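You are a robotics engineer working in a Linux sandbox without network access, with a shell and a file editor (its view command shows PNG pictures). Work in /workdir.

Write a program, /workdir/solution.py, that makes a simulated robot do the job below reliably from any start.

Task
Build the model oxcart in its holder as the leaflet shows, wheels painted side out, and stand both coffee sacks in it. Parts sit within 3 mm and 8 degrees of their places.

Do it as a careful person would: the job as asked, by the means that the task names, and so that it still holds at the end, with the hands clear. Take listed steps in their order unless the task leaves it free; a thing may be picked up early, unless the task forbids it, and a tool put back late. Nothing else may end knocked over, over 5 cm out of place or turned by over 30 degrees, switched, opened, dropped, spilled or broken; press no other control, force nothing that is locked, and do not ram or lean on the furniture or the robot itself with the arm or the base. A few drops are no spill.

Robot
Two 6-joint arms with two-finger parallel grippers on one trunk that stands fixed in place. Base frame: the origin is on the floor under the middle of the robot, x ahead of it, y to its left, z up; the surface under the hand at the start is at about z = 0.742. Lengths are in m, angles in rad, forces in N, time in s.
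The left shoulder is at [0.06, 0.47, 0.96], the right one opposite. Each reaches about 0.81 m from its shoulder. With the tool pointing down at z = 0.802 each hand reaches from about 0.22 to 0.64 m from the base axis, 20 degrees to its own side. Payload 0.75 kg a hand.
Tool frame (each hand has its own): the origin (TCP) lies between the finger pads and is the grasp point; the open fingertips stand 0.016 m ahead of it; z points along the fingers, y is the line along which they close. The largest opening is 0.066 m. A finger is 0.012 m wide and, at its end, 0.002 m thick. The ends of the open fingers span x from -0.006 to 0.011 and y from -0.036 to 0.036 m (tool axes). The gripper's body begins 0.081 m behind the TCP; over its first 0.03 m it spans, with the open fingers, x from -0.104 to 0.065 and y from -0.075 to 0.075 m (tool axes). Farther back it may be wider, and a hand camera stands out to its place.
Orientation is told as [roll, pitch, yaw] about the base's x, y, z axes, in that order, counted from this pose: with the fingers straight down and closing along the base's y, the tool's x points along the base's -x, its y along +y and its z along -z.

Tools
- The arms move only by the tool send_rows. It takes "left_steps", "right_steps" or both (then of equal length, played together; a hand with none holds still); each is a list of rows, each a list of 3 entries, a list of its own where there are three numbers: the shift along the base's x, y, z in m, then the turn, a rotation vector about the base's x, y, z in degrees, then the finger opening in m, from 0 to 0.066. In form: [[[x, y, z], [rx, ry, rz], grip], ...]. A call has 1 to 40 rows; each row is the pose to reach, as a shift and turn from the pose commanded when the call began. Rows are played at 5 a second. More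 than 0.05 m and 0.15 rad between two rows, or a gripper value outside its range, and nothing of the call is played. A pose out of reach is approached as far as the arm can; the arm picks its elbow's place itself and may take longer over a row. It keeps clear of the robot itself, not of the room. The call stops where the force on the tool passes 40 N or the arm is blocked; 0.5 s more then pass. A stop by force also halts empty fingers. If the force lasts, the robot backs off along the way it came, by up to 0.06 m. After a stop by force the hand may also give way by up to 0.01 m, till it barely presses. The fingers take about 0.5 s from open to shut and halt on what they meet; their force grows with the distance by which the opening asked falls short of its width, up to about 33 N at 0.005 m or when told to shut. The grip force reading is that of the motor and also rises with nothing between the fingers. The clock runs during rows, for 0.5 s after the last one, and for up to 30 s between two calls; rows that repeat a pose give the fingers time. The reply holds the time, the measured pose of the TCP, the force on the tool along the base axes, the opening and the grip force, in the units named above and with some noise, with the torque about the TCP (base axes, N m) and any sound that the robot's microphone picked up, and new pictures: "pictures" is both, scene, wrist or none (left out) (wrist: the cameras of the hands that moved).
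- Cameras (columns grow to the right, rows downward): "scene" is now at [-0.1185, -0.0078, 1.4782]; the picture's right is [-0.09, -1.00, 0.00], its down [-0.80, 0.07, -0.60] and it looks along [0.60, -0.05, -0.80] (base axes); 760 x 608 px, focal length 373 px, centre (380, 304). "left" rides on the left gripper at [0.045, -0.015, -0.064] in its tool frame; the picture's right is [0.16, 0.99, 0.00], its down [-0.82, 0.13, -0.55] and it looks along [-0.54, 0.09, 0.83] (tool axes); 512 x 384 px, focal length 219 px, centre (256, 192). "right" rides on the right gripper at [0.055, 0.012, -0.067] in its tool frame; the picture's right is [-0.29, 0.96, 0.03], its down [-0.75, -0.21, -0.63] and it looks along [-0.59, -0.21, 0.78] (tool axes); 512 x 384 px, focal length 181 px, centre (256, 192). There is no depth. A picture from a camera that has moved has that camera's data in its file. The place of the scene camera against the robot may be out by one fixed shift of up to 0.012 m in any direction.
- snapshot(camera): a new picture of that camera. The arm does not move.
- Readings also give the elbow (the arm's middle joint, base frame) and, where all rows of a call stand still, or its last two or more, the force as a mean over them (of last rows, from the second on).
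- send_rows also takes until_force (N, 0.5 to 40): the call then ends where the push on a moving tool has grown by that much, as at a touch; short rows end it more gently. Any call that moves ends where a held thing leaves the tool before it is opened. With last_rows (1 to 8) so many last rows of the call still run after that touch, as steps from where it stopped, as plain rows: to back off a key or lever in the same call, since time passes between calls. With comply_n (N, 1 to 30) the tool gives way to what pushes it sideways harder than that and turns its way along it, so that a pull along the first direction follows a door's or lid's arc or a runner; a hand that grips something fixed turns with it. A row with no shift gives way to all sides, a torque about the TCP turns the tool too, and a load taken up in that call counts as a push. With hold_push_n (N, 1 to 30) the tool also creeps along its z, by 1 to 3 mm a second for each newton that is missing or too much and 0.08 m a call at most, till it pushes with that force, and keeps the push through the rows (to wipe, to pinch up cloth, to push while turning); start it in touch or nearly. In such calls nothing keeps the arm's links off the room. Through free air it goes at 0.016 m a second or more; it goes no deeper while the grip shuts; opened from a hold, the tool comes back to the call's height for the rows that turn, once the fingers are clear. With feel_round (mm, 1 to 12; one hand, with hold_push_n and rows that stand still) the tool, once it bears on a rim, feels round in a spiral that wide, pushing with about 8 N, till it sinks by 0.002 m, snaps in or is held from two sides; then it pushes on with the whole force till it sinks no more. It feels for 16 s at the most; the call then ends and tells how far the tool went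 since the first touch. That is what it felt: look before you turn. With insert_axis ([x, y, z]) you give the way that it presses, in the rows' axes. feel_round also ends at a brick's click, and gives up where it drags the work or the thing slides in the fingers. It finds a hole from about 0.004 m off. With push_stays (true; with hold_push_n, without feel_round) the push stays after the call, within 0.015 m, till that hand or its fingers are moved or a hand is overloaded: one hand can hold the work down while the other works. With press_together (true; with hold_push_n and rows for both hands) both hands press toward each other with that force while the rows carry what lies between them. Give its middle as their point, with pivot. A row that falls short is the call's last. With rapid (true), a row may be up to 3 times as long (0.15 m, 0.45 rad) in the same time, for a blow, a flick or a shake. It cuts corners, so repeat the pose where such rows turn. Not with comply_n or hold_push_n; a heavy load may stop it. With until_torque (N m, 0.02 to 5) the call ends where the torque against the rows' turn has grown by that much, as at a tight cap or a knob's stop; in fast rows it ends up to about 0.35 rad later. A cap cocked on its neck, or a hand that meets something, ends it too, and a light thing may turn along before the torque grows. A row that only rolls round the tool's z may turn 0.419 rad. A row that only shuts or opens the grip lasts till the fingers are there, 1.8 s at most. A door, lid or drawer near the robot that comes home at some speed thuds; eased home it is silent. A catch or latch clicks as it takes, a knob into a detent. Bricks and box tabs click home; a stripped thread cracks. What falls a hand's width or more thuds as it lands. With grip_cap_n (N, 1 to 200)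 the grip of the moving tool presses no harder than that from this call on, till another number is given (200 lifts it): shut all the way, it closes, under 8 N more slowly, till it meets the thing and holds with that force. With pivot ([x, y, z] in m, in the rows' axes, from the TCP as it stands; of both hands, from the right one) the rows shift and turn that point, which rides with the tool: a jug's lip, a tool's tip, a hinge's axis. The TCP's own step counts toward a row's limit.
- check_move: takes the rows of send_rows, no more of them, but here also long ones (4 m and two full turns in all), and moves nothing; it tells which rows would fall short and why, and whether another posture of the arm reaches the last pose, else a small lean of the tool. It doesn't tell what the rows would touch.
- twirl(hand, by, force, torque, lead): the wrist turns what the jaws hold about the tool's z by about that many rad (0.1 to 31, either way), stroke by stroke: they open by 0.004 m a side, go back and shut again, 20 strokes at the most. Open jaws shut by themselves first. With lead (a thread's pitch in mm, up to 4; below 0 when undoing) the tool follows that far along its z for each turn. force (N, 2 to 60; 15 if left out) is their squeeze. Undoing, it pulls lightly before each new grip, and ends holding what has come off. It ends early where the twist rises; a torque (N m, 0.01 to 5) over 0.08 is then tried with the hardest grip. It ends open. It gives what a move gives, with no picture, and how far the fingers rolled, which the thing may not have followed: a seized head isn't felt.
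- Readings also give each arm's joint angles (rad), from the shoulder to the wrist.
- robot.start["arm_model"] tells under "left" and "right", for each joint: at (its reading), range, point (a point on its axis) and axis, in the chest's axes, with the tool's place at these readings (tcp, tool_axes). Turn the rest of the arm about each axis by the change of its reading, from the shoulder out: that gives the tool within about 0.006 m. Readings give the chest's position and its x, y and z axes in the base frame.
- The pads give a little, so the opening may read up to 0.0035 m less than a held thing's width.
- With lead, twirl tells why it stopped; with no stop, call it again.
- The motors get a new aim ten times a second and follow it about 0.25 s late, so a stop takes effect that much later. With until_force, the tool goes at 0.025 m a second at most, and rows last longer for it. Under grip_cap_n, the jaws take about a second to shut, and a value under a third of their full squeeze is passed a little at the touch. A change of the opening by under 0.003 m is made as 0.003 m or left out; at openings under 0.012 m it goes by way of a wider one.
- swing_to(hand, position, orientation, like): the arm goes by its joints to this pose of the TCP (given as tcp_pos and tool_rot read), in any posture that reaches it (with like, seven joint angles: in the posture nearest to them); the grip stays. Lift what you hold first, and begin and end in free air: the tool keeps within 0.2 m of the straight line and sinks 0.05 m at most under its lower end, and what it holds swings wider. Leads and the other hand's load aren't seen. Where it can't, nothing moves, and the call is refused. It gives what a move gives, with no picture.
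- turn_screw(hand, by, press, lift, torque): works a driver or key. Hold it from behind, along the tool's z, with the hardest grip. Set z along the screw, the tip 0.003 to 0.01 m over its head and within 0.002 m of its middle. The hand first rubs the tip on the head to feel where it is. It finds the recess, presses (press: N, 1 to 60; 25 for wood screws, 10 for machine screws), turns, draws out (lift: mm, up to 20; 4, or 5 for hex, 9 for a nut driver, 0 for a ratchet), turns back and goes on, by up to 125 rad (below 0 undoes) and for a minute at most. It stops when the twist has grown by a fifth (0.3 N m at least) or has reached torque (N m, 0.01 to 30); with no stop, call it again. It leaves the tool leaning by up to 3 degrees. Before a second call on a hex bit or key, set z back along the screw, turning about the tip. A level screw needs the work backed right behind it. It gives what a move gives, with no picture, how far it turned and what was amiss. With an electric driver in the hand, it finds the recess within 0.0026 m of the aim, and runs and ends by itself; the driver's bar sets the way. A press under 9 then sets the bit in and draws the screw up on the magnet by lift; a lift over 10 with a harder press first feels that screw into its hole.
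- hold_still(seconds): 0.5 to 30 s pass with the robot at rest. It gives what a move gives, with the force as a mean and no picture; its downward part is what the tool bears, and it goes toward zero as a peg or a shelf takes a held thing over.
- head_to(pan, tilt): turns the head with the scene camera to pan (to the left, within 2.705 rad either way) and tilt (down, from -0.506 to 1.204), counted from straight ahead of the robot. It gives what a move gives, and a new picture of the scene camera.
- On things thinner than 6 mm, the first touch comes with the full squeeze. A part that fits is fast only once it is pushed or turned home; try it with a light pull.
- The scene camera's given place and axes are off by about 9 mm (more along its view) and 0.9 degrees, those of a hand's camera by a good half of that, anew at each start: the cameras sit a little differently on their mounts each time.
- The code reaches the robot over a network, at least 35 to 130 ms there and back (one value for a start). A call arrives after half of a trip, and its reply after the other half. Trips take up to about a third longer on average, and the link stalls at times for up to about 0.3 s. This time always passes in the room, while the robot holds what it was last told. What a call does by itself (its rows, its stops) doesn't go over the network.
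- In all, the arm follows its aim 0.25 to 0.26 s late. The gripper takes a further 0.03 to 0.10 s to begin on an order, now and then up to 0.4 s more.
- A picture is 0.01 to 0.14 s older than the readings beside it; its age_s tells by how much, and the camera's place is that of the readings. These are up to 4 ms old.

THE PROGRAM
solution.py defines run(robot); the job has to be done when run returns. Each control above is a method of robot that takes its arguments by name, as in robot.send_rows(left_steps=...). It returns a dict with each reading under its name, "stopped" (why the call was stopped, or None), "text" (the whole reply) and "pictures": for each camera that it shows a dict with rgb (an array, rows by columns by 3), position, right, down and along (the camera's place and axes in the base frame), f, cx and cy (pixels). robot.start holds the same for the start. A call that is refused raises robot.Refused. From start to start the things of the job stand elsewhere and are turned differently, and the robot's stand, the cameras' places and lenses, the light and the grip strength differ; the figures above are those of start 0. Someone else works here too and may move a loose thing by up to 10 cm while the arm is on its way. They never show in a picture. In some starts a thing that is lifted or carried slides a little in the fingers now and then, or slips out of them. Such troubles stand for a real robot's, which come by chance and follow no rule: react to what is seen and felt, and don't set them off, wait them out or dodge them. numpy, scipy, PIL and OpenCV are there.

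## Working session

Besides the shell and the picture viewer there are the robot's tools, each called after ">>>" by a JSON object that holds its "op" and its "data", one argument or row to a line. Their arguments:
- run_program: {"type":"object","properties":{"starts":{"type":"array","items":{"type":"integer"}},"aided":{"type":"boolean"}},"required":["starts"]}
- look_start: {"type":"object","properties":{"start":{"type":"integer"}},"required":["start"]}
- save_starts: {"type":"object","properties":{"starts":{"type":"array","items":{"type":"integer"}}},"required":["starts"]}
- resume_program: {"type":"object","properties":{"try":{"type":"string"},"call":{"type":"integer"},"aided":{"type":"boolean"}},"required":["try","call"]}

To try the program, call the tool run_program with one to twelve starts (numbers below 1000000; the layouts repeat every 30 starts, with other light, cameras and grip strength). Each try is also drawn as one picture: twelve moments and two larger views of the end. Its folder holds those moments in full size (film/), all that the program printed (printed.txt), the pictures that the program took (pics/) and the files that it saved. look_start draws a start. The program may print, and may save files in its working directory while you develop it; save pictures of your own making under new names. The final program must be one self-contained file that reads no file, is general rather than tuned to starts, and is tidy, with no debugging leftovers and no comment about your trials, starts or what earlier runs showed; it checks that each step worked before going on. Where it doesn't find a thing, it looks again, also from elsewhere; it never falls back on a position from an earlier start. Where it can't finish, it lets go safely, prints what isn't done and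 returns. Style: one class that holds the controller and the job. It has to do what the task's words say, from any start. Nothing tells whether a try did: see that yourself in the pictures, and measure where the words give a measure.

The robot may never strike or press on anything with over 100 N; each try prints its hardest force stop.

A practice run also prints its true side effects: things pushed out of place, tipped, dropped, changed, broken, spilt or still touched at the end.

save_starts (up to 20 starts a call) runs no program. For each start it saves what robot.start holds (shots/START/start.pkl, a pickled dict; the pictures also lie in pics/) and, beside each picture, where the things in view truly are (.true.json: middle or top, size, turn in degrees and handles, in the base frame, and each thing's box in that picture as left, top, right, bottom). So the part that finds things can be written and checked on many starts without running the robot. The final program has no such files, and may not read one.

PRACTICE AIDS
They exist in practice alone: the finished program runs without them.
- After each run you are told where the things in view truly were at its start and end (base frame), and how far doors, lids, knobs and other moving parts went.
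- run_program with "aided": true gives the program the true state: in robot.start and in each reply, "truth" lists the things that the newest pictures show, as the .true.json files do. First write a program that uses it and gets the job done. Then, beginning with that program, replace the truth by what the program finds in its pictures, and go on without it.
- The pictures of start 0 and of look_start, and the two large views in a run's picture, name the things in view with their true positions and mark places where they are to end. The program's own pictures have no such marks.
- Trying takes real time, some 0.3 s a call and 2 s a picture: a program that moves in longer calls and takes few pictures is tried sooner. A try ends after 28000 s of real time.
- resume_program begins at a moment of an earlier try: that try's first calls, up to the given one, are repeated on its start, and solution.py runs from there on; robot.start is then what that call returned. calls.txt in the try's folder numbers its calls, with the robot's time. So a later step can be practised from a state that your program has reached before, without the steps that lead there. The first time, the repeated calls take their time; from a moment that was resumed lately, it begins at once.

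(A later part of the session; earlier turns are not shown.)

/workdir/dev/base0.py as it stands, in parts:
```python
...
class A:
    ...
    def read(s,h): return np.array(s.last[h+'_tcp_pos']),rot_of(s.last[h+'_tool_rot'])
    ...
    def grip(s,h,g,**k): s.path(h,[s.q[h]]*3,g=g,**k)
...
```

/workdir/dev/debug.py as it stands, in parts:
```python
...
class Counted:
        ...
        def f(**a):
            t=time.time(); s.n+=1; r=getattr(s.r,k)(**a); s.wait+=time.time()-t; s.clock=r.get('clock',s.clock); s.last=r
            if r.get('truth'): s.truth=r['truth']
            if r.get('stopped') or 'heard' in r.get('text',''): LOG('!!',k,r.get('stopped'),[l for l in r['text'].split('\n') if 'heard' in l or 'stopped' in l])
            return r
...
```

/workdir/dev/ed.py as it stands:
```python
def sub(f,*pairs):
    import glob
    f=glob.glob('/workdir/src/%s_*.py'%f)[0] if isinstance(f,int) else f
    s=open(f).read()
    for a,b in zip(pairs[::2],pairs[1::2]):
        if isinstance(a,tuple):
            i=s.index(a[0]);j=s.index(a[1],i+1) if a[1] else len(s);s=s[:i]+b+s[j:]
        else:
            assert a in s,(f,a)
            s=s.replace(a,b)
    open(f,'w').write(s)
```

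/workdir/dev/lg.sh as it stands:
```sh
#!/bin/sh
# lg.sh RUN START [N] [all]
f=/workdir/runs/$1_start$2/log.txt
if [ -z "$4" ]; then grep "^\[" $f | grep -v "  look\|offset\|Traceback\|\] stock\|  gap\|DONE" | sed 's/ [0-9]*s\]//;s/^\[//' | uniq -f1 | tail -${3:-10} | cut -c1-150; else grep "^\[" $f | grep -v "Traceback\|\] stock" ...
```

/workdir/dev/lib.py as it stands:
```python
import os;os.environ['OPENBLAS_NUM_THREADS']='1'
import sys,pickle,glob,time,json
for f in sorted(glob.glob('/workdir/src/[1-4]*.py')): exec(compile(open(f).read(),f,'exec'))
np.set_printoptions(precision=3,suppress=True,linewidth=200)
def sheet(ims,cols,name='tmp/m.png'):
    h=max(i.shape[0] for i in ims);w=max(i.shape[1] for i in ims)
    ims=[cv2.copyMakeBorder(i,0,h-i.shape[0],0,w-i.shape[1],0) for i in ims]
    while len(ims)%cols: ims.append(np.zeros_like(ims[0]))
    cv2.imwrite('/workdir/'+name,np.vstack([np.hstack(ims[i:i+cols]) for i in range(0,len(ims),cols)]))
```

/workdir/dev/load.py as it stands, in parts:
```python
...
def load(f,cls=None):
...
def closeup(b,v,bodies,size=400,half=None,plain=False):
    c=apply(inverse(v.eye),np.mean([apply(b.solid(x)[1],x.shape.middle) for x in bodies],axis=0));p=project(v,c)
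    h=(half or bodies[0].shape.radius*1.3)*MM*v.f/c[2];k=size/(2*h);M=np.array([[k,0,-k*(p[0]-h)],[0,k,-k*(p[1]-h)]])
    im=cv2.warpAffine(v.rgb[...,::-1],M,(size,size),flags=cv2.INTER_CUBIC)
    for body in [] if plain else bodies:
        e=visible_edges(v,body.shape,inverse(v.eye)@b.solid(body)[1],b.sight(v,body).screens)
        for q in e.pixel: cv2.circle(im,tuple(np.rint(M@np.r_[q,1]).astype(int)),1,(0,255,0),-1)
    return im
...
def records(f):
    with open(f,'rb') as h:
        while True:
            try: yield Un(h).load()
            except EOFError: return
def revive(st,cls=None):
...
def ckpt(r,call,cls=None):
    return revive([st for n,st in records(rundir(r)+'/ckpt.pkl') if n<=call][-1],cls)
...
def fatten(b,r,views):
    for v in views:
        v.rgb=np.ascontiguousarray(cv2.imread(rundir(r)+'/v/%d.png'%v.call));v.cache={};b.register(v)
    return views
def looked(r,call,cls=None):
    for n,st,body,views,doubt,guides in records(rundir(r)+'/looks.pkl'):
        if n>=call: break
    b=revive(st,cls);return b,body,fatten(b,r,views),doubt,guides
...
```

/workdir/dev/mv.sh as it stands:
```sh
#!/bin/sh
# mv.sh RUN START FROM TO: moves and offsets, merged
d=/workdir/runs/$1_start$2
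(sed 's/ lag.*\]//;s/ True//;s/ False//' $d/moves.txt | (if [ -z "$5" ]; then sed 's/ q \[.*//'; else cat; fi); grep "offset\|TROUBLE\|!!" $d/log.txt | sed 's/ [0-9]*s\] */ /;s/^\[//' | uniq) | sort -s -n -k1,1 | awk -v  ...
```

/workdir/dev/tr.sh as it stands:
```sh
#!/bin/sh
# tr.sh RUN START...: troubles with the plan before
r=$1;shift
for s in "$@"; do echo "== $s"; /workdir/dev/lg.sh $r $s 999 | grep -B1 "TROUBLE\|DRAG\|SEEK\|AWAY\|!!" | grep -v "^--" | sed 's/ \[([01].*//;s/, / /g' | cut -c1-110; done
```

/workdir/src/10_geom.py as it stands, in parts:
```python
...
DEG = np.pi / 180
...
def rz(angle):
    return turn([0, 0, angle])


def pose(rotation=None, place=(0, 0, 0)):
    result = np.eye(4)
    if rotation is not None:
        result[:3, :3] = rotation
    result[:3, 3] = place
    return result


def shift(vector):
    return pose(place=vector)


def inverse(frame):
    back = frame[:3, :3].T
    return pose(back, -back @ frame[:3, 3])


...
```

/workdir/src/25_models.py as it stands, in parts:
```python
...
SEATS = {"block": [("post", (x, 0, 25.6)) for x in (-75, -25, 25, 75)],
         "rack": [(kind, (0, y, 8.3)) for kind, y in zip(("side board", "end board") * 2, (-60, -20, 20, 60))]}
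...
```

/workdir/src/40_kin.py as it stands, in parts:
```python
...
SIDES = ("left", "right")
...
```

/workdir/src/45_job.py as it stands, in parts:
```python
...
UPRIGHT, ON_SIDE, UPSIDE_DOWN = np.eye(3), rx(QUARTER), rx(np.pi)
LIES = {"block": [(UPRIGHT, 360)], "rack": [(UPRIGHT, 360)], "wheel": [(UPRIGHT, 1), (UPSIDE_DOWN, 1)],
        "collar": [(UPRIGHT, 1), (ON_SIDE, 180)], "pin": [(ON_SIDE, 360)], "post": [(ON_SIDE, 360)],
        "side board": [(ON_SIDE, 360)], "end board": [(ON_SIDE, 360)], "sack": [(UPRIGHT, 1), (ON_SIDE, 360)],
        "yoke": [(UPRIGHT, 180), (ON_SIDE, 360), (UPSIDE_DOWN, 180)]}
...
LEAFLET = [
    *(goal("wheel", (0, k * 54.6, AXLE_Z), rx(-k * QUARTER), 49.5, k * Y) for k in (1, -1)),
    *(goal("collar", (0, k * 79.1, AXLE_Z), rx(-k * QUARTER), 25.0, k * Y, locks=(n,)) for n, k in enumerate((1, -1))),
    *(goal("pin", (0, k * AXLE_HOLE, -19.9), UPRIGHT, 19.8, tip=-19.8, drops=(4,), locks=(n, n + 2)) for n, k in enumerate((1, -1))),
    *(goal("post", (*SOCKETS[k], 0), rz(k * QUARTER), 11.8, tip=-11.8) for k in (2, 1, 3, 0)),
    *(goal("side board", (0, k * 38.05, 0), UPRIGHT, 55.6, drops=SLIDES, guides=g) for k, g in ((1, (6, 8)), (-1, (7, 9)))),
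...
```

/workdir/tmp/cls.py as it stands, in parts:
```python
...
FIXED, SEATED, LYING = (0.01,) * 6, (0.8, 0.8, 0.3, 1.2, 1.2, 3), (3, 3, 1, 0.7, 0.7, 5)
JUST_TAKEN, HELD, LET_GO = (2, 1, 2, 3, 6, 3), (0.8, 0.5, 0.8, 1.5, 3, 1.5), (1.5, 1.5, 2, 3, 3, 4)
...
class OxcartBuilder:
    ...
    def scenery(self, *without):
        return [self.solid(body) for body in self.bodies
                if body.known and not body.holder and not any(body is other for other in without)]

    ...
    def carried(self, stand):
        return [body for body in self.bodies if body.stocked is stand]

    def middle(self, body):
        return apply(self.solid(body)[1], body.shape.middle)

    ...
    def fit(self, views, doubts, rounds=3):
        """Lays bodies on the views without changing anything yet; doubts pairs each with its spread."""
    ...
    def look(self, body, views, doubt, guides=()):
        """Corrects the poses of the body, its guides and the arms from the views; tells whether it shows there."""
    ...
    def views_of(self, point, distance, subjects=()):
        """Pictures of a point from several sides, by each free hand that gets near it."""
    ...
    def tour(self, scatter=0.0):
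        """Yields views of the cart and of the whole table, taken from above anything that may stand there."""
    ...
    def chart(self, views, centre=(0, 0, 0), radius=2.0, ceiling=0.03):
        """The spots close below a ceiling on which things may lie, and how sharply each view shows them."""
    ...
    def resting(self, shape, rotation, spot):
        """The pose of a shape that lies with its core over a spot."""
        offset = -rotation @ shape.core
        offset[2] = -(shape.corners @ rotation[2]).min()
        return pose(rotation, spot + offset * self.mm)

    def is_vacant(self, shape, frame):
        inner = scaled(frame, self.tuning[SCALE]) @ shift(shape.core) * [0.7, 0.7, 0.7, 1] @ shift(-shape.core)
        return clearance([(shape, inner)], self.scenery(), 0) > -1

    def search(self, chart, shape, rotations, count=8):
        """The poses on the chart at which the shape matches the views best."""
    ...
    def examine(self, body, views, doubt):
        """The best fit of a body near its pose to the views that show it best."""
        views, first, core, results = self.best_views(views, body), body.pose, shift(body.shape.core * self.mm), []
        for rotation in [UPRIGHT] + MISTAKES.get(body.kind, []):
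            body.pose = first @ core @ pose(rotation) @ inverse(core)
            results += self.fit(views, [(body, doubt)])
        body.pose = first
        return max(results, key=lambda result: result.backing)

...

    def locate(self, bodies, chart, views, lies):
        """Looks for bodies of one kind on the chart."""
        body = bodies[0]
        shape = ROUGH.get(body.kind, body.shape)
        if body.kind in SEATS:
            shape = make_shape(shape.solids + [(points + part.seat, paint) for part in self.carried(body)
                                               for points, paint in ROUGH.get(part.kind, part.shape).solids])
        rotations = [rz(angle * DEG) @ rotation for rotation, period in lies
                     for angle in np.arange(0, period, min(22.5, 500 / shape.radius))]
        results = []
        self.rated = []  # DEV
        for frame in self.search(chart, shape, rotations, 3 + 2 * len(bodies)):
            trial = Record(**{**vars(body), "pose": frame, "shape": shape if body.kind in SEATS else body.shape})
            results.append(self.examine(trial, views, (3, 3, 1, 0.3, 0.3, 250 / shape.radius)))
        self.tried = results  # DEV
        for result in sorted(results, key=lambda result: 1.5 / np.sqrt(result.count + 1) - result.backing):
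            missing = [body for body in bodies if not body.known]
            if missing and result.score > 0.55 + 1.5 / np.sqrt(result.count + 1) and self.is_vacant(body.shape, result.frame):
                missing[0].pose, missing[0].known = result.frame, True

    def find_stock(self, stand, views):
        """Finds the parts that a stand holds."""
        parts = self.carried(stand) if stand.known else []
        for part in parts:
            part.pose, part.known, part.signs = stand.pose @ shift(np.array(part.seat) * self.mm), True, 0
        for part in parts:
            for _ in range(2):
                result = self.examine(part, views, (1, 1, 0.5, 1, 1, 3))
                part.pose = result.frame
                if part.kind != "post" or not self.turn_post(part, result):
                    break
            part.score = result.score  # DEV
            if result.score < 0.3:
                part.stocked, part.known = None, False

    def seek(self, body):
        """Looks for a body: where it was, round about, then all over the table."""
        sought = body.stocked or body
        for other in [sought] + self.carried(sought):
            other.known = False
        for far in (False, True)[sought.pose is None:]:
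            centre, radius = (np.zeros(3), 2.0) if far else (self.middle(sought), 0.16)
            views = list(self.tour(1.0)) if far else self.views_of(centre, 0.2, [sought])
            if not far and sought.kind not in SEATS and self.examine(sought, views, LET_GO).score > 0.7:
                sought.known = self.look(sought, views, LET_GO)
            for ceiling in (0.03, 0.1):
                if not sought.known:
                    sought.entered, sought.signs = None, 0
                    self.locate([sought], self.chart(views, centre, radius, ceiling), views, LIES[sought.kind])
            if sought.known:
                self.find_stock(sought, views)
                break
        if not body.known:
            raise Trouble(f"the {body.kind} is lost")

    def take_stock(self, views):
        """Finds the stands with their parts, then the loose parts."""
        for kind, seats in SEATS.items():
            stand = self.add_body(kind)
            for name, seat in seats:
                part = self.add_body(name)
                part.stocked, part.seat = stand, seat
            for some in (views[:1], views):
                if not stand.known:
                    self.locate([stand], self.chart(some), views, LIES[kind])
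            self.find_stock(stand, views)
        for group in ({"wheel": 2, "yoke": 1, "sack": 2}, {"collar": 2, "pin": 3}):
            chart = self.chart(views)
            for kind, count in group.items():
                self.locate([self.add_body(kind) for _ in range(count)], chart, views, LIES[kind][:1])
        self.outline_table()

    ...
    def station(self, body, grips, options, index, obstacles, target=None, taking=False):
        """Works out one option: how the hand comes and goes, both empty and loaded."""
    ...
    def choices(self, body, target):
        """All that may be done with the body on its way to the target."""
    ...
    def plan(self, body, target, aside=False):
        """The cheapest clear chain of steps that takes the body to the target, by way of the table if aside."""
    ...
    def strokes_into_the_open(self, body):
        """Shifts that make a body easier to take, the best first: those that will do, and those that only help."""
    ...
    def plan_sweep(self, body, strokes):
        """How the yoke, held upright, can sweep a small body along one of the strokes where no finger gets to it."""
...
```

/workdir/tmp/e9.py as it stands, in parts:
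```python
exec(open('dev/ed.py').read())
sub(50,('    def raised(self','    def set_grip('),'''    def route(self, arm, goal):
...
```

View /workdir/tmp/m.png

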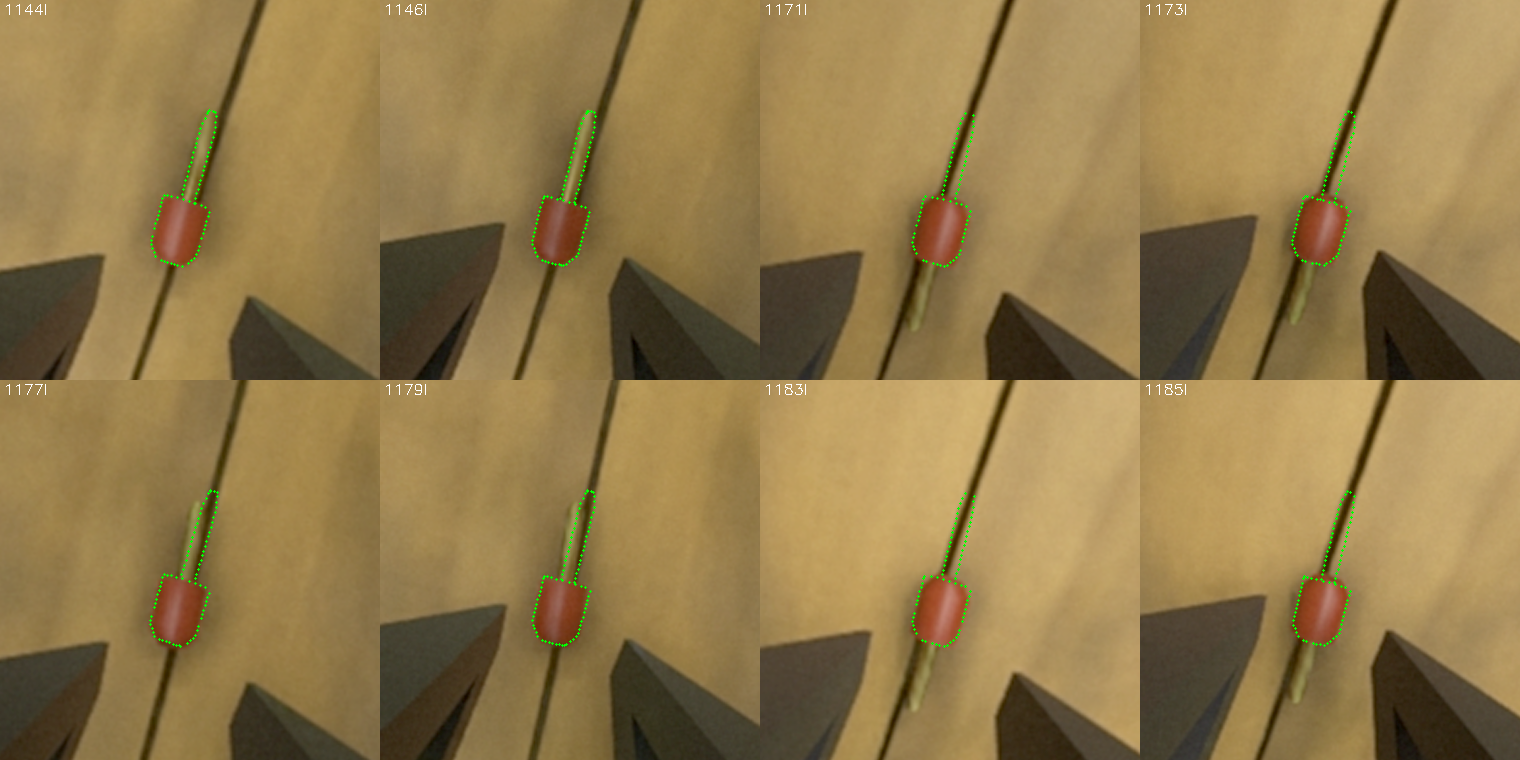

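```bash
cd /workdir && cat > tmp/a.py <<'E'
exec(open('/workdir/dev/load.py').read())
for r,c,ok in (('025_62',1146,1),('025_62',1173,0),('025_62',1179,1),('025_62',1185,0),('025_62',1154,0),('025_62',1193,1),('024_31',487,0),('024_67',420,1),('024_32',401,1),('024_77',313,1)):
    b,x,views,d,g=looked(r,c);first=x.pose;core=shift(x.shape.core*b.mm);o=[]
    for R in (UPRIGHT,UPSIDE_DOWN):
        x.pose=first@core@pose(R)@inverse(core);f=b.fit(views,[(x,LYING)])[0];o+=[f.score,f.backing]
    print(r,c,x.kind,ok,np.array(o))
E
python tmp/a.py; grep -n "backing\|\.score" src/30_vision.py | cut -c1-170
```

```text
025_62 1146 pin 1 [0.86 0.46 0.77 0.47]
025_62 1173 pin 0 [0.67 0.37 0.77 0.43]
025_62 1179 pin 1 [0.84 0.48 0.8  0.49]
025_62 1185 pin 0 [0.68 0.38 0.83 0.47]
025_62 1154 pin 0 [0.77 0.43 0.87 0.49]
025_62 1193 pin 1 [0.76 0.4  0.79 0.46]
024_31 487 pin 0 [0.5  0.31 0.83 0.52]
024_67 420 pin 1 [0.53 0.32 0.52 0.33]
024_32 401 pin 1 [0.61 0.37 0.49 0.31]
024_77 313 pin 1 [0.65 0.4  0.46 0.28]
151:            sight.edges, sight.count, sight.score = edges, len(edges.index), 0.0
169:            edges.backing = support(edges.place, edges.rating, edges.slopes @ step, 0.9).max(axis=1)
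170:            sight.score = np.average(np.minimum(edges.backing / 0.4, 1), weights=1 - 0.65 * edges.crease)
```

```bash
cd /workdir && sed -n '/^def paint_map/,/^def /p;/^PAINT/,/^$/p' src/30_vision.py src/20_solids.py | head -50; sed -n '/^def find_edges/,/^def /p;/^def match_edges/,/^def /p' src/30_vision.py; grep -n "^def " src/30_vision.py
```

```text
def paint_map(view, step, paint):
    if (step, paint) not in view.cache:
        view.cache[step, paint] = np.uint8(255 * likeness(shrunk(view, step)[0], PALETTE[paint]))
    return view.cache[step, paint]


def slide_over(view, shape, placed, offsets, step):
PAINTS, PALETTE = list(COLOURS), np.array(list(COLOURS.values()), np.float32)

4:def chroma(colours):
9:def likeness(colours, paint):
19:def project(view, points):
24:def in_frame(view, pixels, border=4):
30:def look_up(image, pixels):
35:def visible_edges(view, shape, placed, screens, pitch=2.0, most=450, framed=True):
65:def find_steps(view, edges, reach):
96:def support(place, rating, moved, blur):
101:def settle_fit(slopes, place, rating, weight, origin, step, blurs):
114:def likely_steps(slopes, place, rating, weight, rng, count=3000):
134:def fit_models(sights, place_all, mean, covariance, rounds=3):
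174:def darkness(sight):
182:def shrunk(view, step):
196:def paint_map(view, step, paint):
202:def slide_over(view, shape, placed, offsets, step):
230:def groove_signs(sight):
```

```bash
cd /workdir && cat > tmp/e.py <<'E'
exec(open('dev/ed.py').read())
sub(65,"return max(results, key=lambda result: result.backing)","return max(results, key=lambda result: result.score + result.backing + 0.12 * (result is results[0]))")
E
python tmp/e.py; grep "SEEK pin\|stock" runs/025_start62/log.txt | head -6 | cut -c1-50,51-170 | sed 's/stock.*\] \[/stock [/'; cat > tmp/a.py <<'E'
exec(open('/workdir/dev/load.py').read())
st,views=next(records('runs/025_start62/stock.pkl'));b=revive(st);fatten(b,'025_62',views)
x=[x for x in b.bodies if not x.known][0];x.pose=b.resting(x.shape,rz(95*DEG)@ON_SIDE,np.array([0.7246,0.276,b.table]))
r=b.examine(x,views,(3,3,1,.3,.3,15));print(r.score,r.count,r.frame[:3,3],[(s.view.camera,s.count,round(s.score,2)) for s in r.own]);x.pose=r.frame
cv2.imwrite('tmp/m.png',np.hstack([closeup(b,s.view,[x],250,60,True) for s in r.own]))
E
python tmp/a.py
```

```text
[67 144s] stock [1019.8, 510.2, 86.9, 824.1, -68.9, -3.1, 0.8, 2.4, -0.7, 5.0, 5.3, 5.9, 0.3, 5.4, 5.8, -12.5, 7.3, -1.4, -3.1, -6.4, -13.8, 5.9, 8.0, -26.3, 7.3, -3.1, 7
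[121 291s] SEEK pin False True [(0.23, 471), (0.29, 338), (0.24, 364), (0.25, 341), (0.2, 452)]
[165 419s] SEEK pin True ([588.4, 150.7, 743.6], [0.1, -1.0, 0.0]) [(0.82, 130), (0.75, 79), (0.43, 104), (0.41, 69), (0.38, 125)]
[1013 2181s] SEEK pin False True [(0.29, 473), (0.4, 72), (0.35, 78), (0.4, 161), (0.25, 495)]
[1069 2331s] SEEK pin False True [(0.31, 112), (0.54, 45), (0.43, 148), (0.45, 66), (0.48, 42)]
[1123 2466s] SEEK pin True ([718.6, 275.1, 743.0], [1.0, 0.1, -0.0]) [(0.67, 245), (0.38, 17), (0.47, 76), (0.33, 180), (0.34, 80)]
0.6495625854445384 240 [0.72 0.28 0.74] [('left', 21, 0.53), ('right', 25, 0.58), ('right', 25, 0.61), ('right', 26, 0.5), ('left', 27, 0.55), ('right', 31, 0.61), ('left', 42, 0.9), ('left', 43, 0.81)]
```

View /workdir/tmp/m.png

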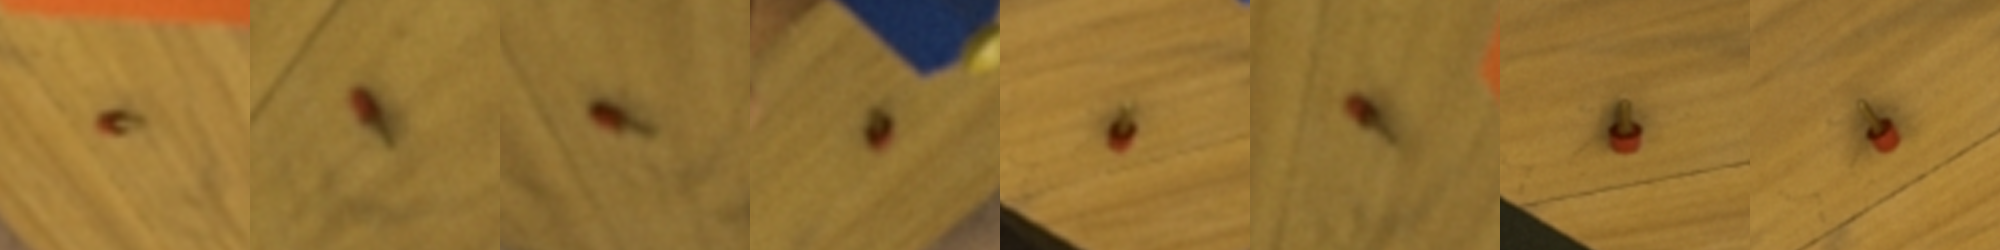

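```bash
cd /workdir && sed -n '1,18p;65,95p;182,229p' src/30_vision.py; grep -n "COLOURS = " -A4 src/20_solids.py
```

```text
# ---------------------------------------------------------------- matching models to pictures

def chroma(colours):
    colours = np.asarray(colours, np.float32) + 6
    return colours / (3 * grey(colours))


def likeness(colours, paint):
    """How well colours (..., 3) agree with a paint, allowing for shade and sheen."""
    hue = chroma(paint) - 1 / 3
    depth = norm(hue)
    seen = chroma(colours) - 1 / 3
    along = dot(seen, hue) / (depth + 1e-6)
    across = np.maximum(dot(seen, seen) - along ** 2, 0)
    return np.exp(-0.5 * (across / 0.06 ** 2 + (along - depth) ** 2 / (0.04 + 0.25 * depth) ** 2))


def find_steps(view, edges, reach):
    """Rates each place across each edge sample as the true edge, and keeps the best few."""
    offsets = np.arange(-reach - 2, reach + 2.1, 0.5)
    pixels = edges.pixel[:, None] + edges.normal[:, None] * offsets[:, None]
    sideways = edges.normal[:, None, ::-1] * [0.8, -0.8]
    colour = sum(look_up(view.rgb, pixels + k * sideways).astype(np.float32) for k in (-1, 0, 1)) / 3
    inner, outer = colour[:, 1:-7], colour[:, 7:-1]
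    change = colour[:, 6:-2] - colour[:, 2:-6]
    change = change - 0.4 * grey(change)
    contrast = norm(change)
    floor = 3 + 0.04 * grey(inner + outer)[..., 0]
    paint = PALETTE[edges.paint][:, None]
    inside, outside = likeness(inner, paint), likeness(outer, paint)
    fits = np.where(edges.crease[:, None], 0.1 + 0.6 * np.sqrt(inside * outside),
                    0.1 + 0.5 * inside + 0.5 * np.clip(2 * (inside - outside), -0.1, 0.8))
    darker = np.clip(0.3 + 3 * np.log((outer.max(axis=2) + 8) / (inner.max(axis=2) + 8)), 0.03, 1)
    fits = np.where(np.isin(edges.paint, (PAINTS.index("hole"), PAINTS.index("black")))[:, None]
                    & ~edges.crease[:, None], darker, fits)
    fits = np.where(edges.paint[:, None] == PAINTS.index("burlap"), np.maximum(fits, darker * inside), fits)
    fits[edges.paint == PAINTS.index("plain")] = 0.6
    expected = unit(PALETTE[edges.around] - PALETTE[edges.paint])[:, None]
    agreement = np.clip(dot(outer - inner, expected) / (norm(outer - inner) + 1), 0.3, 1) ** 3
    fits = np.where(edges.around[:, None] > 0, agreement, fits)
    rating = fits * contrast ** 2 / (contrast ** 2 + floor ** 2)
    before, here, after = contrast[:, :-2], contrast[:, 1:-1], contrast[:, 2:]
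    rating = rating[:, 1:-1] * ((here >= before) & (here > after))
    place = offsets[5:-5] + 0.25 * np.clip((after - before) / (2 * here - before - after + 1e-6), -1, 1)
    best = np.argsort(-rating, axis=1)[:, :8]
    edges.place, edges.rating = np.take_along_axis(place, best, 1), np.take_along_axis(rating, best, 1)


def shrunk(view, step):
    """The view's colours and edge directions as bytes, with one cell to so many pixels."""
    if step not in view.cache:
        colours = cv2.GaussianBlur(view.rgb.astype(np.float32), (0, 0), 0.55 * step)[::step, ::step]
        across, down = (cv2.Sobel(colours - 0.4 * grey(colours), -1, *order) / 4
                        for order in ((1, 0), (0, 1)))
        xx, yy, xy = dot(across, across), dot(down, down), dot(across, down)
        floor = (4 + 0.08 * grey(colours)[..., 0]) ** 2 + 0.25 * cv2.dilate(xx + yy, np.ones((3, 3)))
        gain = 1.25 / (xx + yy + floor)
        directions = np.dstack([(xx - yy) * gain, 2 * xy * gain, np.ones_like(gain)])
        view.cache[step] = np.uint8(colours + 0.5), np.uint8(100 * directions + 128.5)
    return view.cache[step]


def paint_map(view, step, paint):
    if (step, paint) not in view.cache:
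        view.cache[step, paint] = np.uint8(255 * likeness(shrunk(view, step)[0], PALETTE[paint]))
    return view.cache[step, paint]


def slide_over(view, shape, placed, offsets, step):
    """How well the shape's edges match at each offset (camera axes): summed rating and share in sight."""
    edges = visible_edges(view, shape, placed, (), pitch=step, most=70, framed=False)
    colours, directions = shrunk(view, step)
    total, shown = np.zeros(len(offsets)), np.zeros(len(offsets))
    for paint in np.unique(edges.paint):
        nx, ny = np.float32(edges.normal[edges.paint == paint].T[..., None])
        points = apply(placed, shape.at[edges.index[edges.paint == paint]])
        x, y, z = np.float32(points.T)[:, :, None] + np.float32(offsets.T)[:, None]
        u, v = (x * view.f / z + view.centre[0]) / step, (y * view.f / z + view.centre[1]) / step
        seen = np.float32(cv2.remap(directions, u, v, cv2.INTER_LINEAR, borderValue=(128,) * 3)) / 100 - 1.28
        rating = np.maximum(seen[..., 0] * (2 * nx * nx - 1) + seen[..., 1] * (2 * nx * ny), -0.2)
        if PAINTS[paint] in ("plain", "hole", "black"):
            rating *= 0.7
        else:
            inside, outside = (cv2.remap(paint_map(view, step, paint), u + k * nx, v + k * ny, cv2.INTER_LINEAR) / 255
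                               for k in (-1.2, 1.8))
            contrast = inside - outside
            if PAINTS[paint] == "burlap":
                dim, lit = (grey(np.float32(cv2.remap(colours, u + k * nx, v + k * ny, cv2.INTER_LINEAR)))[..., 0]
                            for k in (-1.2, 1.8))
                contrast = 4 * np.log((lit + 8) / (dim + 8))
            rating *= 0.25 + 0.5 * inside + np.clip(contrast, -0.25, 0.5)
        total += rating.sum(axis=0) / len(edges.index)
        shown += seen[..., 2].sum(axis=0) / len(edges.index)
    return total, shown


121:COLOURS = {"plain": (120, 120, 120), "black": (35, 35, 33), "hole": (60, 30, 15), "orange": (205, 100, 25),
122-           "blue": (40, 65, 130), "yellow": (210, 165, 35), "red": (165, 45, 30), "brass": (140, 105, 25),
123-           "pale": (185, 135, 65), "brown": (105, 62, 45), "burlap": (135, 108, 58), "white": (210, 205, 190)}
124-PAINTS, PALETTE = list(COLOURS), np.array(list(COLOURS.values()), np.float32)
125-
```

```bash
cd /workdir && cat > tmp/e.py <<'E'
exec(open('dev/ed.py').read())
sub(65,'''    def locate(self, bodies, chart, views, lies):
        """Looks for bodies of one kind on the chart."""''','''    def locate(self, bodies, charts, views, lies):
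        """Looks for bodies of one kind on the charts; a doubtful find only tells where to look next."""''',
"for frame in self.search(chart, shape, rotations, 3 + 2 * len(bodies)):","for frame in (frame for chart in charts for frame in self.search(chart, shape, rotations, 3 + 2 * len(bodies))):",
("        for result in sorted(results, key=lambda result: 1.5","    def find_stock("),'''        for result in results:
            result.doubt = 1.5 / np.sqrt(result.count + 1)
            result.sure = result.score > 0.55 + result.doubt
        missing = list(bodies)
        for result in sorted(results, key=lambda result: result.doubt - result.backing - result.sure):
            if missing and result.score > 0.45 and self.is_vacant(body.shape, result.frame):
                found = missing.pop(0)
                found.pose, found.known = result.frame, result.sure

''',
('        """Looks for a body: where it was',"            if sought.known:\n                self.find_stock"),'''        """Looks for a body: where it was, round about, then all over the table and closely at what is most like it."""
        sought = body.stocked or body
        for other in [sought] + self.carried(sought):
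            other.known = False
        for far in (False, True, False):
            far = far or sought.pose is None
            centre, radius = (np.zeros(3), 2.0) if far else (self.middle(sought), 0.16)
            views = list(self.tour(1.0)) if far else self.views_of(centre, 0.2, [sought])
            if not far and sought.kind not in SEATS:
                result = self.examine(sought, views, LET_GO)
                if result.score > 0.7:
                    sought.pose = result.frame
                    sought.known = self.look(sought, views, LET_GO)
            if not sought.known:
                sought.entered, sought.signs = None, 0
                self.locate([sought], [self.chart(views, centre, radius, ceiling) for ceiling in (0.03, 0.1)], views, LIES[sought.kind])
''',
"self.locate([stand], self.chart(some), views","self.locate([stand], [self.chart(some)], views",
"for _ in range(count)], chart, views","for _ in range(count)], [chart], views")
E
python tmp/e.py; dev/tr.sh 025 53 | sed -n '6,14p' | cut -c1-100; dev/tr.sh 025 58 | cut -c1-100
```

```text
169 PLAN 4 pin aside lR44>pL33>fL-57d4 [342.5 22.2 755.3]
177 DRAG sweep pin [608.2 -5.8 747.9] [-89.9 -65.1 -0.0]
177 DRAG yoke dL42 [402.8 349.9 740.9] [65.8 23.9 0.0]
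198 SEEK yoke True ([449.9 366.0 740.8] [-0.0 -0.0 1.0])
198 TROUBLE no way to reach the yoke
198 FAILED yoke
198 TROUBLE the yoke doesn't get to the pin
198 DRAG sweep pin [608.2 -5.8 747.9] [-89.9 -65.1 -0.0]
198 TROUBLE no way to reach the yoke
== 58
84 PLAN 2 collar aside pR11>lR11>pL22>fL-69 [321.4 -91.1 748.4]
101 AWAY collar
107 TROUBLE no way to bring the collar
114 SEEK collar True ([548.4 -399.1 748.9] [-0.1 -0.0 1.0])
114 DRAG collar dR12 [548.4 -399.1 748.9] [-110.0 0.0 0.0]
190 SEEK collar False ([437.9 -399.7 747.6] [-0.1 -0.0 1.0])
190 TROUBLE the collar is lost
251 SEEK collar False ([437.9 -399.7 747.6] [-0.1 -0.0 1.0])
251 TROUBLE the collar is lost
251 FAILED collar
312 SEEK collar False ([437.9 -399.7 747.6] [-0.1 -0.0 1.0])
312 TROUBLE the collar is lost
373 SEEK collar False ([437.9 -399.7 747.6] [-0.1 -0.0 1.0])
373 TROUBLE the collar is lost
434 SEEK collar False ([437.9 -399.7 747.6] [-0.1 -0.0 1.0])
434 TROUBLE the collar is lost
468 PLAN 1 wheel  pR11>fR-79 [311.0 -308.3 747.7]
468 DRAG rack dR19 [494.8 -254.1 748.9] [7.2 -27.0 0.0]
487 SEEK rack True ([510.2 -321.0 749.3] [-0.0 -0.0 1.0])
538 PLAN 2 collar  fL61 [302.8 -172.6 775.3]
568 SEEK collar True ([484.7 -335.2 768.9] [-0.0 0.0 1.0])
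912 PLAN 8 post  pL-66!11>fL-66 [676.3 25.4 774.8]
921 TROUBLE out of reach
969 PLAN 9 post  pL55>fL55 [634.7 169.1 774.1]
973 TROUBLE the post isn't where it was
988 SEEK post True ([602.5 163.3 774.5] [0.0 0.0 1.0])
1000 PLAN 9 post  fL56 [596.8 162.1 806.3]
1015 TROUBLE the post's grooves lie otherwise
1169 PLAN 12 end board  fR56d12 [531.4 -374.0 789.1]
1185 TROUBLE the end board has turned in the fingers
1189 REVIEW
1208 AWAY end board
1284 SEEK post False ([575.5 -88.8 833.5] [0.0 -0.1 1.0])
1284 TROUBLE the post is lost
1352 SEEK post False ([575.5 -88.8 833.5] [0.0 -0.1 1.0])
1352 TROUBLE the post is lost
1420 SEEK post False ([575.5 -88.8 833.5] [0.0 -0.1 1.0])
1420 TROUBLE the post is lost
1420 FAILED post
1488 SEEK post False ([575.5 -88.8 833.5] [0.0 -0.1 1.0])
1557 SEEK post False ([575.5 -88.8 833.5] [0.0 -0.1 1.0])
1557 TROUBLE the post is lost
1626 SEEK post False ([575.5 -88.8 833.5] [0.0 -0.1 1.0])
1626 TROUBLE the post is lost
```

```bash
cd /workdir && grep "PLAN -1\|DRAG" runs/025_start53/log.txt | head -5 | cut -c1-100; cat > tmp/a.py <<'E'
exec(open('/workdir/dev/load.py').read())
import time,collections
def why(b,x,t,aside=False):
    c=b.choices(x,t);o=c.fit
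    cs=np.array([b.station(x,c.grips,o,i,b.scenery(x),t).cost+o.cost[i] for i in range(len(o.cost))])
    print(len(o.cost),np.isfinite(cs).sum(),[(SIDES[o.side[i]][0],int(o.grip[i]),round(cs[i],1)) for i in np.argsort(cs)[:6]])
    N=collections.Counter();s0,m0=b.station,b.meeting
    def s(*a):
        r=s0(*a);N[r.action.__name__,bool(np.isfinite(r.cost))]+=1;return r
    def m(*a):
        r=m0(*a);N['meet',bool(np.isfinite(r.cost))]+=1;return r
    b.station,b.meeting=s,m;t0=time.time()
    try: b.plan(x,t,aside);print('ok')
    except Trouble as e: print(e)
    print(dict(N),round(time.time()-t0));del b.station,b.meeting
if __name__=='__main__':
    b=ckpt('025_53',177);x=[x for x in b.bodies if x.kind=='pin' and x.pose[0,3]>.6][0]
    s=b.plan_sweep(x,b.strokes_into_the_open(x)[0]);why(b,s.yoke,s.target)
    b=ckpt('025_58',101);x=[x for x in b.bodies if x.holder][0];print(x.pose,x.holder.gap);why(b,x,LEAFLET[2],True)
E
cp tmp/a.py dev/why.py; python tmp/a.py;  dev/lg.sh 025 58 84 125 | cut -c1-120
```

```text
[67 135s] DRAG sweep collar [622.0, 34.5, 741.7] [-89.9, -65.1, -0.0]
[67 135s] PLAN -1 yoke  pL44>sL-46 [336.8, 402.7, 740.4]
[78 180s] PLAN -1 yoke  sL-46 [335.6, 401.8, 775.4]
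[177 437s] DRAG sweep pin [608.2, -5.8, 747.9] [-89.9, -65.1, -0.0]
[177 437s] DRAG yoke dL42 [402.8, 349.9, 740.9] [65.8, 23.9, 0.0]
220 52 [('r', 35, 0.5), ('r', 68, 0.5), ('r', 69, 0.5), ('r', 34, 0.5), ('r', 61, 0.8), ('r', 42, 0.8)]
ok
{('pick', True): 8, ('lay_down', False): 14, ('pick', False): 14, ('lay_down', True): 1, ('sweep', True): 1} 1
[[ 0.94  0.24  0.24  0.  ]
 [ 0.25 -0.97 -0.02  0.  ]
 [ 0.23  0.07 -0.97  0.02]
 [ 0.    0.    0.    1.  ]] 0.0202
169 107 [('l', 4, 0.1), ('l', 5, 0.1), ('l', 4, 0.1), ('l', 5, 0.1), ('l', 4, 0.1), ('l', 17, 0.1)]
ok
{('lay_down', True): 5, ('pick', False): 74, ('pick', True): 2, ('fit_in', True): 1} 1
84 DONE collar
84 PLAN 2 collar aside pR11>lR11>pL22>fL-69 [321.4 -91.1 748.4]
87 look coll 0.99/0.80 rC87:1.0 rC273:0.8 d [-0.0 -1.0 -1.6 -0.1 0.7 -0.3] w [-0.0 -1.0 -1.6]
89 look coll 0.96/0.73 rC87:1.0 rC273:0.8 rC110:0.9 rC237:0.8 d [-0.4 -0.5 -0.1 -0.3 1.0 -0.9] w [-0.4 -0.5 -0.1]
95 look coll 0.92/0.67 rC88:1.0 rC272:0.7 rC104:0.9 rC234:0.8 rC131:0.8 rC192:0.7 d [-0.3 0.0 0.1 -0.9 1.0 1.3] w [-0.3 
99 gap 20.2 of 21.61
101 look coll 0.79/0.51 rC110:0.8 rC304:0.8 d [0.0 0.0 -0.1 -0.0 -0.1 -0.0] w [0.4 -0.1 0.3]
101 AWAY collar
107 TROUBLE no way to bring the collar
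114 look coll 0.97/0.76 rC77:1.0 rC246:0.7 rC78:1.0 rC0:0.0 rC75:1.0 rC0:0.0 d [0.0 0.4 -3.5 -0.5 9.9 -0.0] w [0.0 0.4 -
114 SEEK collar True ([548.4 -399.1 748.9] [-0.1 -0.0 1.0]) [(0.79 110) (0.8 113) (0.77 111) (0.81 109) (0.8 115)]
114 DRAG collar dR12 [548.4 -399.1 748.9] [-110.0 0.0 0.0]
118 look coll 0.96/0.77 rC81:0.9 rC300:0.7 rC86:1.0 rC102:0.8 d [-0.2 -0.7 -1.0 0.3 0.0 1.1] w [-0.2 -0.7 -1.0]
119 gap 0.0 of 0.0
121 look coll 0.94/0.70 rC82:1.0 rC299:0.7 rC86:1.0 rC102:0.8 rC85:0.9 rC0:0.0 d [-0.3 0.1 -0.2 0.3 0.8 1.3] w [-0.3 0.1
```

```bash
cd /workdir && cat dev/moved.py | head -14; python dev/moved.py 025_58 100 1250 "cart board block" rack block 2>&1 | cut -c1-110 | head -20; dev/lg.sh 025 58 468 487 | cut -c1-130;  dev/mv.sh 025_58 468 482 2>&1 | head -3;  dev/mv.sh 025 58 472 480 | cut -c1-120
```

```text
# moved.py RUN FROM TO kinds...: when true things moved
exec(open('/workdir/dev/load.py').read())
r=sys.argv[1];seen={};V={}
for n,st,body,views,*_ in records(rundir(r)+'/looks.pkl'):
    for v in views: V[v.call]=v
for c in sorted(V):
    for t in V[c].truth or []:
        k=NAMES.get(t['name'],t['name']);p=np.array(t['centre'])*1e3;old=seen.setdefault(k,[])
        if not any(norm(p-q)<1.5 and abs(t['tilt']-a)<3 for q,a in old):
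            old.append((p,t['tilt']))
            if int(sys.argv[2])<=c<=int(sys.argv[3]) and any(w in k for w in sys.argv[4:]): print(c,k,p.round(),t['tilt'])
109 slotted block [ 495. -245.  759.] 0
449 block [620.  99. 762.] 0
942 block [609.  89. 762.] 0
1033 slotted block [ 512. -312.  759.] 0
1194 slotted block [525. -56. 873.] 47
468 offset [0.2 1.0 0.4]
468 offset [0.2 1.0 0.4]
468 look whee 0.93/0.70 rW150:0.9 rC272:0.7 lW385:0.9 lC239:0.6 d [-0.1 0.2 0.1 0.2 0.1 -0.1] w [-0.1 0.2 0.1]
468 offset [0.2 0.9 0.5]
468 DONE wheel
468 PLAN 1 wheel  pR11>fR-79 [311.0 -308.3 747.7]
468 DRAG rack dR19 [494.8 -254.1 748.9] [7.2 -27.0 0.0]
473 look rack 0.91/0.45 rR267:0.9 rC336:0.7 rR273:0.9 rC356:0.7 d [-0.8 0.9 0.2 -0.0 -0.4 -0.2] w [-0.8 0.9 0.2]
474 gap 0.0 of 0.0
476 look rack 0.92/0.47 rR265:0.9 rC336:0.7 rR270:0.9 rC356:0.7 rR153:0.9 rC185:0.8 d [0.2 -0.2 0.1 0.4 0.3 0.3] w [0.2 -0.2 0.1]
487 SEEK rack True ([510.2 -321.0 749.3] [-0.0 -0.0 1.0]) [(0.68 1089) (0.54 1091) (0.52 1036) (0.49 982) (0.42 1047)]
487 PLAN 1 wheel  pR44>fR-48 [311.0 -308.3 747.7]
sed: can't read /workdir/runs/025_58_start468/moves.txt: No such file or directory
grep: /workdir/runs/025_58_start468/log.txt: No such file or directory
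472 r - go [-11.5 33.1 3.0] err [-0.4 1.5 1.0]
475 r - go [4.7 123.4 -43.0] err [-0.1 0.8 2.1]
477 r - 0.008 go [-0.1 0.3 -31.9] err [0.3 -0.7 1.0]
478 r - 0.008 go [-0.3 0.7 -1.0] err [-0.3 0.0 0.1]
479 r - 0.003 go [7.5 -27.1 -8.1] err [-2.6 6.4 0.5]
480 r - 0.008 go [-0.0 -0.0 38.0] err [4.3 -4.0 -2.9]
```

View /workdir/runs/025_start58/film.png

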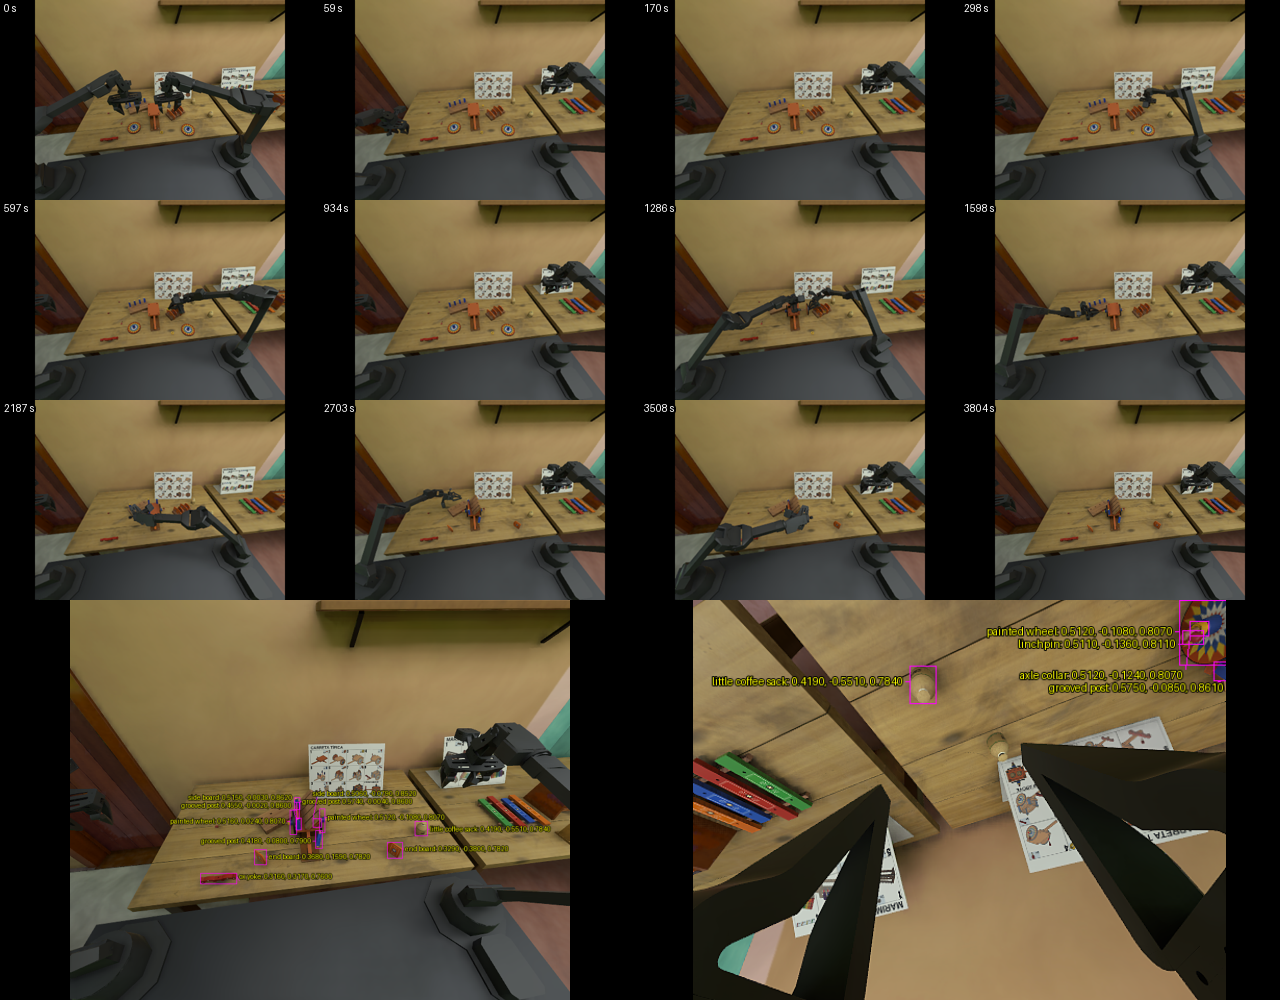

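```bash
cd /workdir && dev/lg.sh 025 58 1155 1176 | grep -v offset | cut -c1-150; dev/mv.sh 025 58 1158 1172 | cut -c1-90; python - <<'E'
import cv2,numpy as np,glob
cs=sorted(int(f.split('/')[-1][:-4]) for f in glob.glob('/workdir/runs/025_start58/v/*.png'))
cs=[c for c in cs if 1164<=c<=1176][:6];print(cs)
ims=[cv2.imread(f'/workdir/runs/025_start58/v/{c}.png')[...,::-1] for c in cs]
cv2.imwrite('/workdir/tmp/m.png',np.vstack([np.hstack(ims[:3]),np.hstack(ims[3:6])]))
E
```

```text
1159 look side 0.82/0.46 lS232:0.8 lC157:0.7 lS172:0.7 lC153:0.8 rS205:0.9 rC158:0.9 d [-0.5 0.0 -0.5 -0.0 0.1 -0.1] w [-0.5 0.0 -0.5]
1159 DONE side board
1159 PLAN 12 end board  pR55>fR55d12 [533.0 -375.0 757.7]
1162 look end  0.90/0.57 rE74:0.9 rC102:0.6 d [0.5 0.9 0.4 1.3 0.2 -0.0] w [0.5 0.9 0.4]
1164 look end  0.85/0.53 rE73:0.9 rC94:0.6 rE82:0.8 rC59:0.7 d [1.2 0.4 -0.2 0.7 -0.6 -0.3] w [1.2 0.4 -0.2]
1166 look end  0.83/0.53 rE74:0.9 rC92:0.6 rE83:0.8 rC59:0.7 rE83:0.8 rC53:0.7 d [0.7 0.3 -0.1 0.2 -0.5 -0.1] w [0.7 0.3 -0.1]
1167 gap 3.8 of 4.76
1169 look end  0.86/0.56 rE79:0.9 rC165:0.6 d [-0.0 -0.0 -0.1 0.0 -0.1 0.0] w [-0.3 0.2 -0.1]
1169 PLAN 12 end board  fR56d12 [531.4 -374.0 789.1]
1175 look end  0.69/0.45 lP139:0.0 lC151:0.2 rE86:0.9 rP5:0.0 rP31:0.1 rC8:0.3 d [-0.0 -0.1 0.2 -0.0 -0.4 0.1] w [0.1 -0.6 -1.8]
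1158 r - go [-16.4 56.7 6.3] err [-2.1 1.9 1.9]
1159 offset [1.3 1.0 0.1]
1161 r - go [24.3 -322.5 -131.9] err [-1.1 0.4 -0.4]
1163 r - 0.008 go [17.5 7.4 -12.6] err [-1.3 0.9 0.7]
1165 r - 0.008 go [14.9 5.8 -11.5] err [-0.6 0.4 0.6]
1168 r end 0.008 go [0.0 -0.0 35.0] err [-2.4 -0.5 -4.6]
1170 r end go [55.1 318.9 115.2] err [13.0 -15.0 7.0]
1171 l - go [220.6 -534.2 -164.1] err [-1.2 -0.8 1.5]
[1164, 1166, 1169, 1172, 1174, 1175]
```

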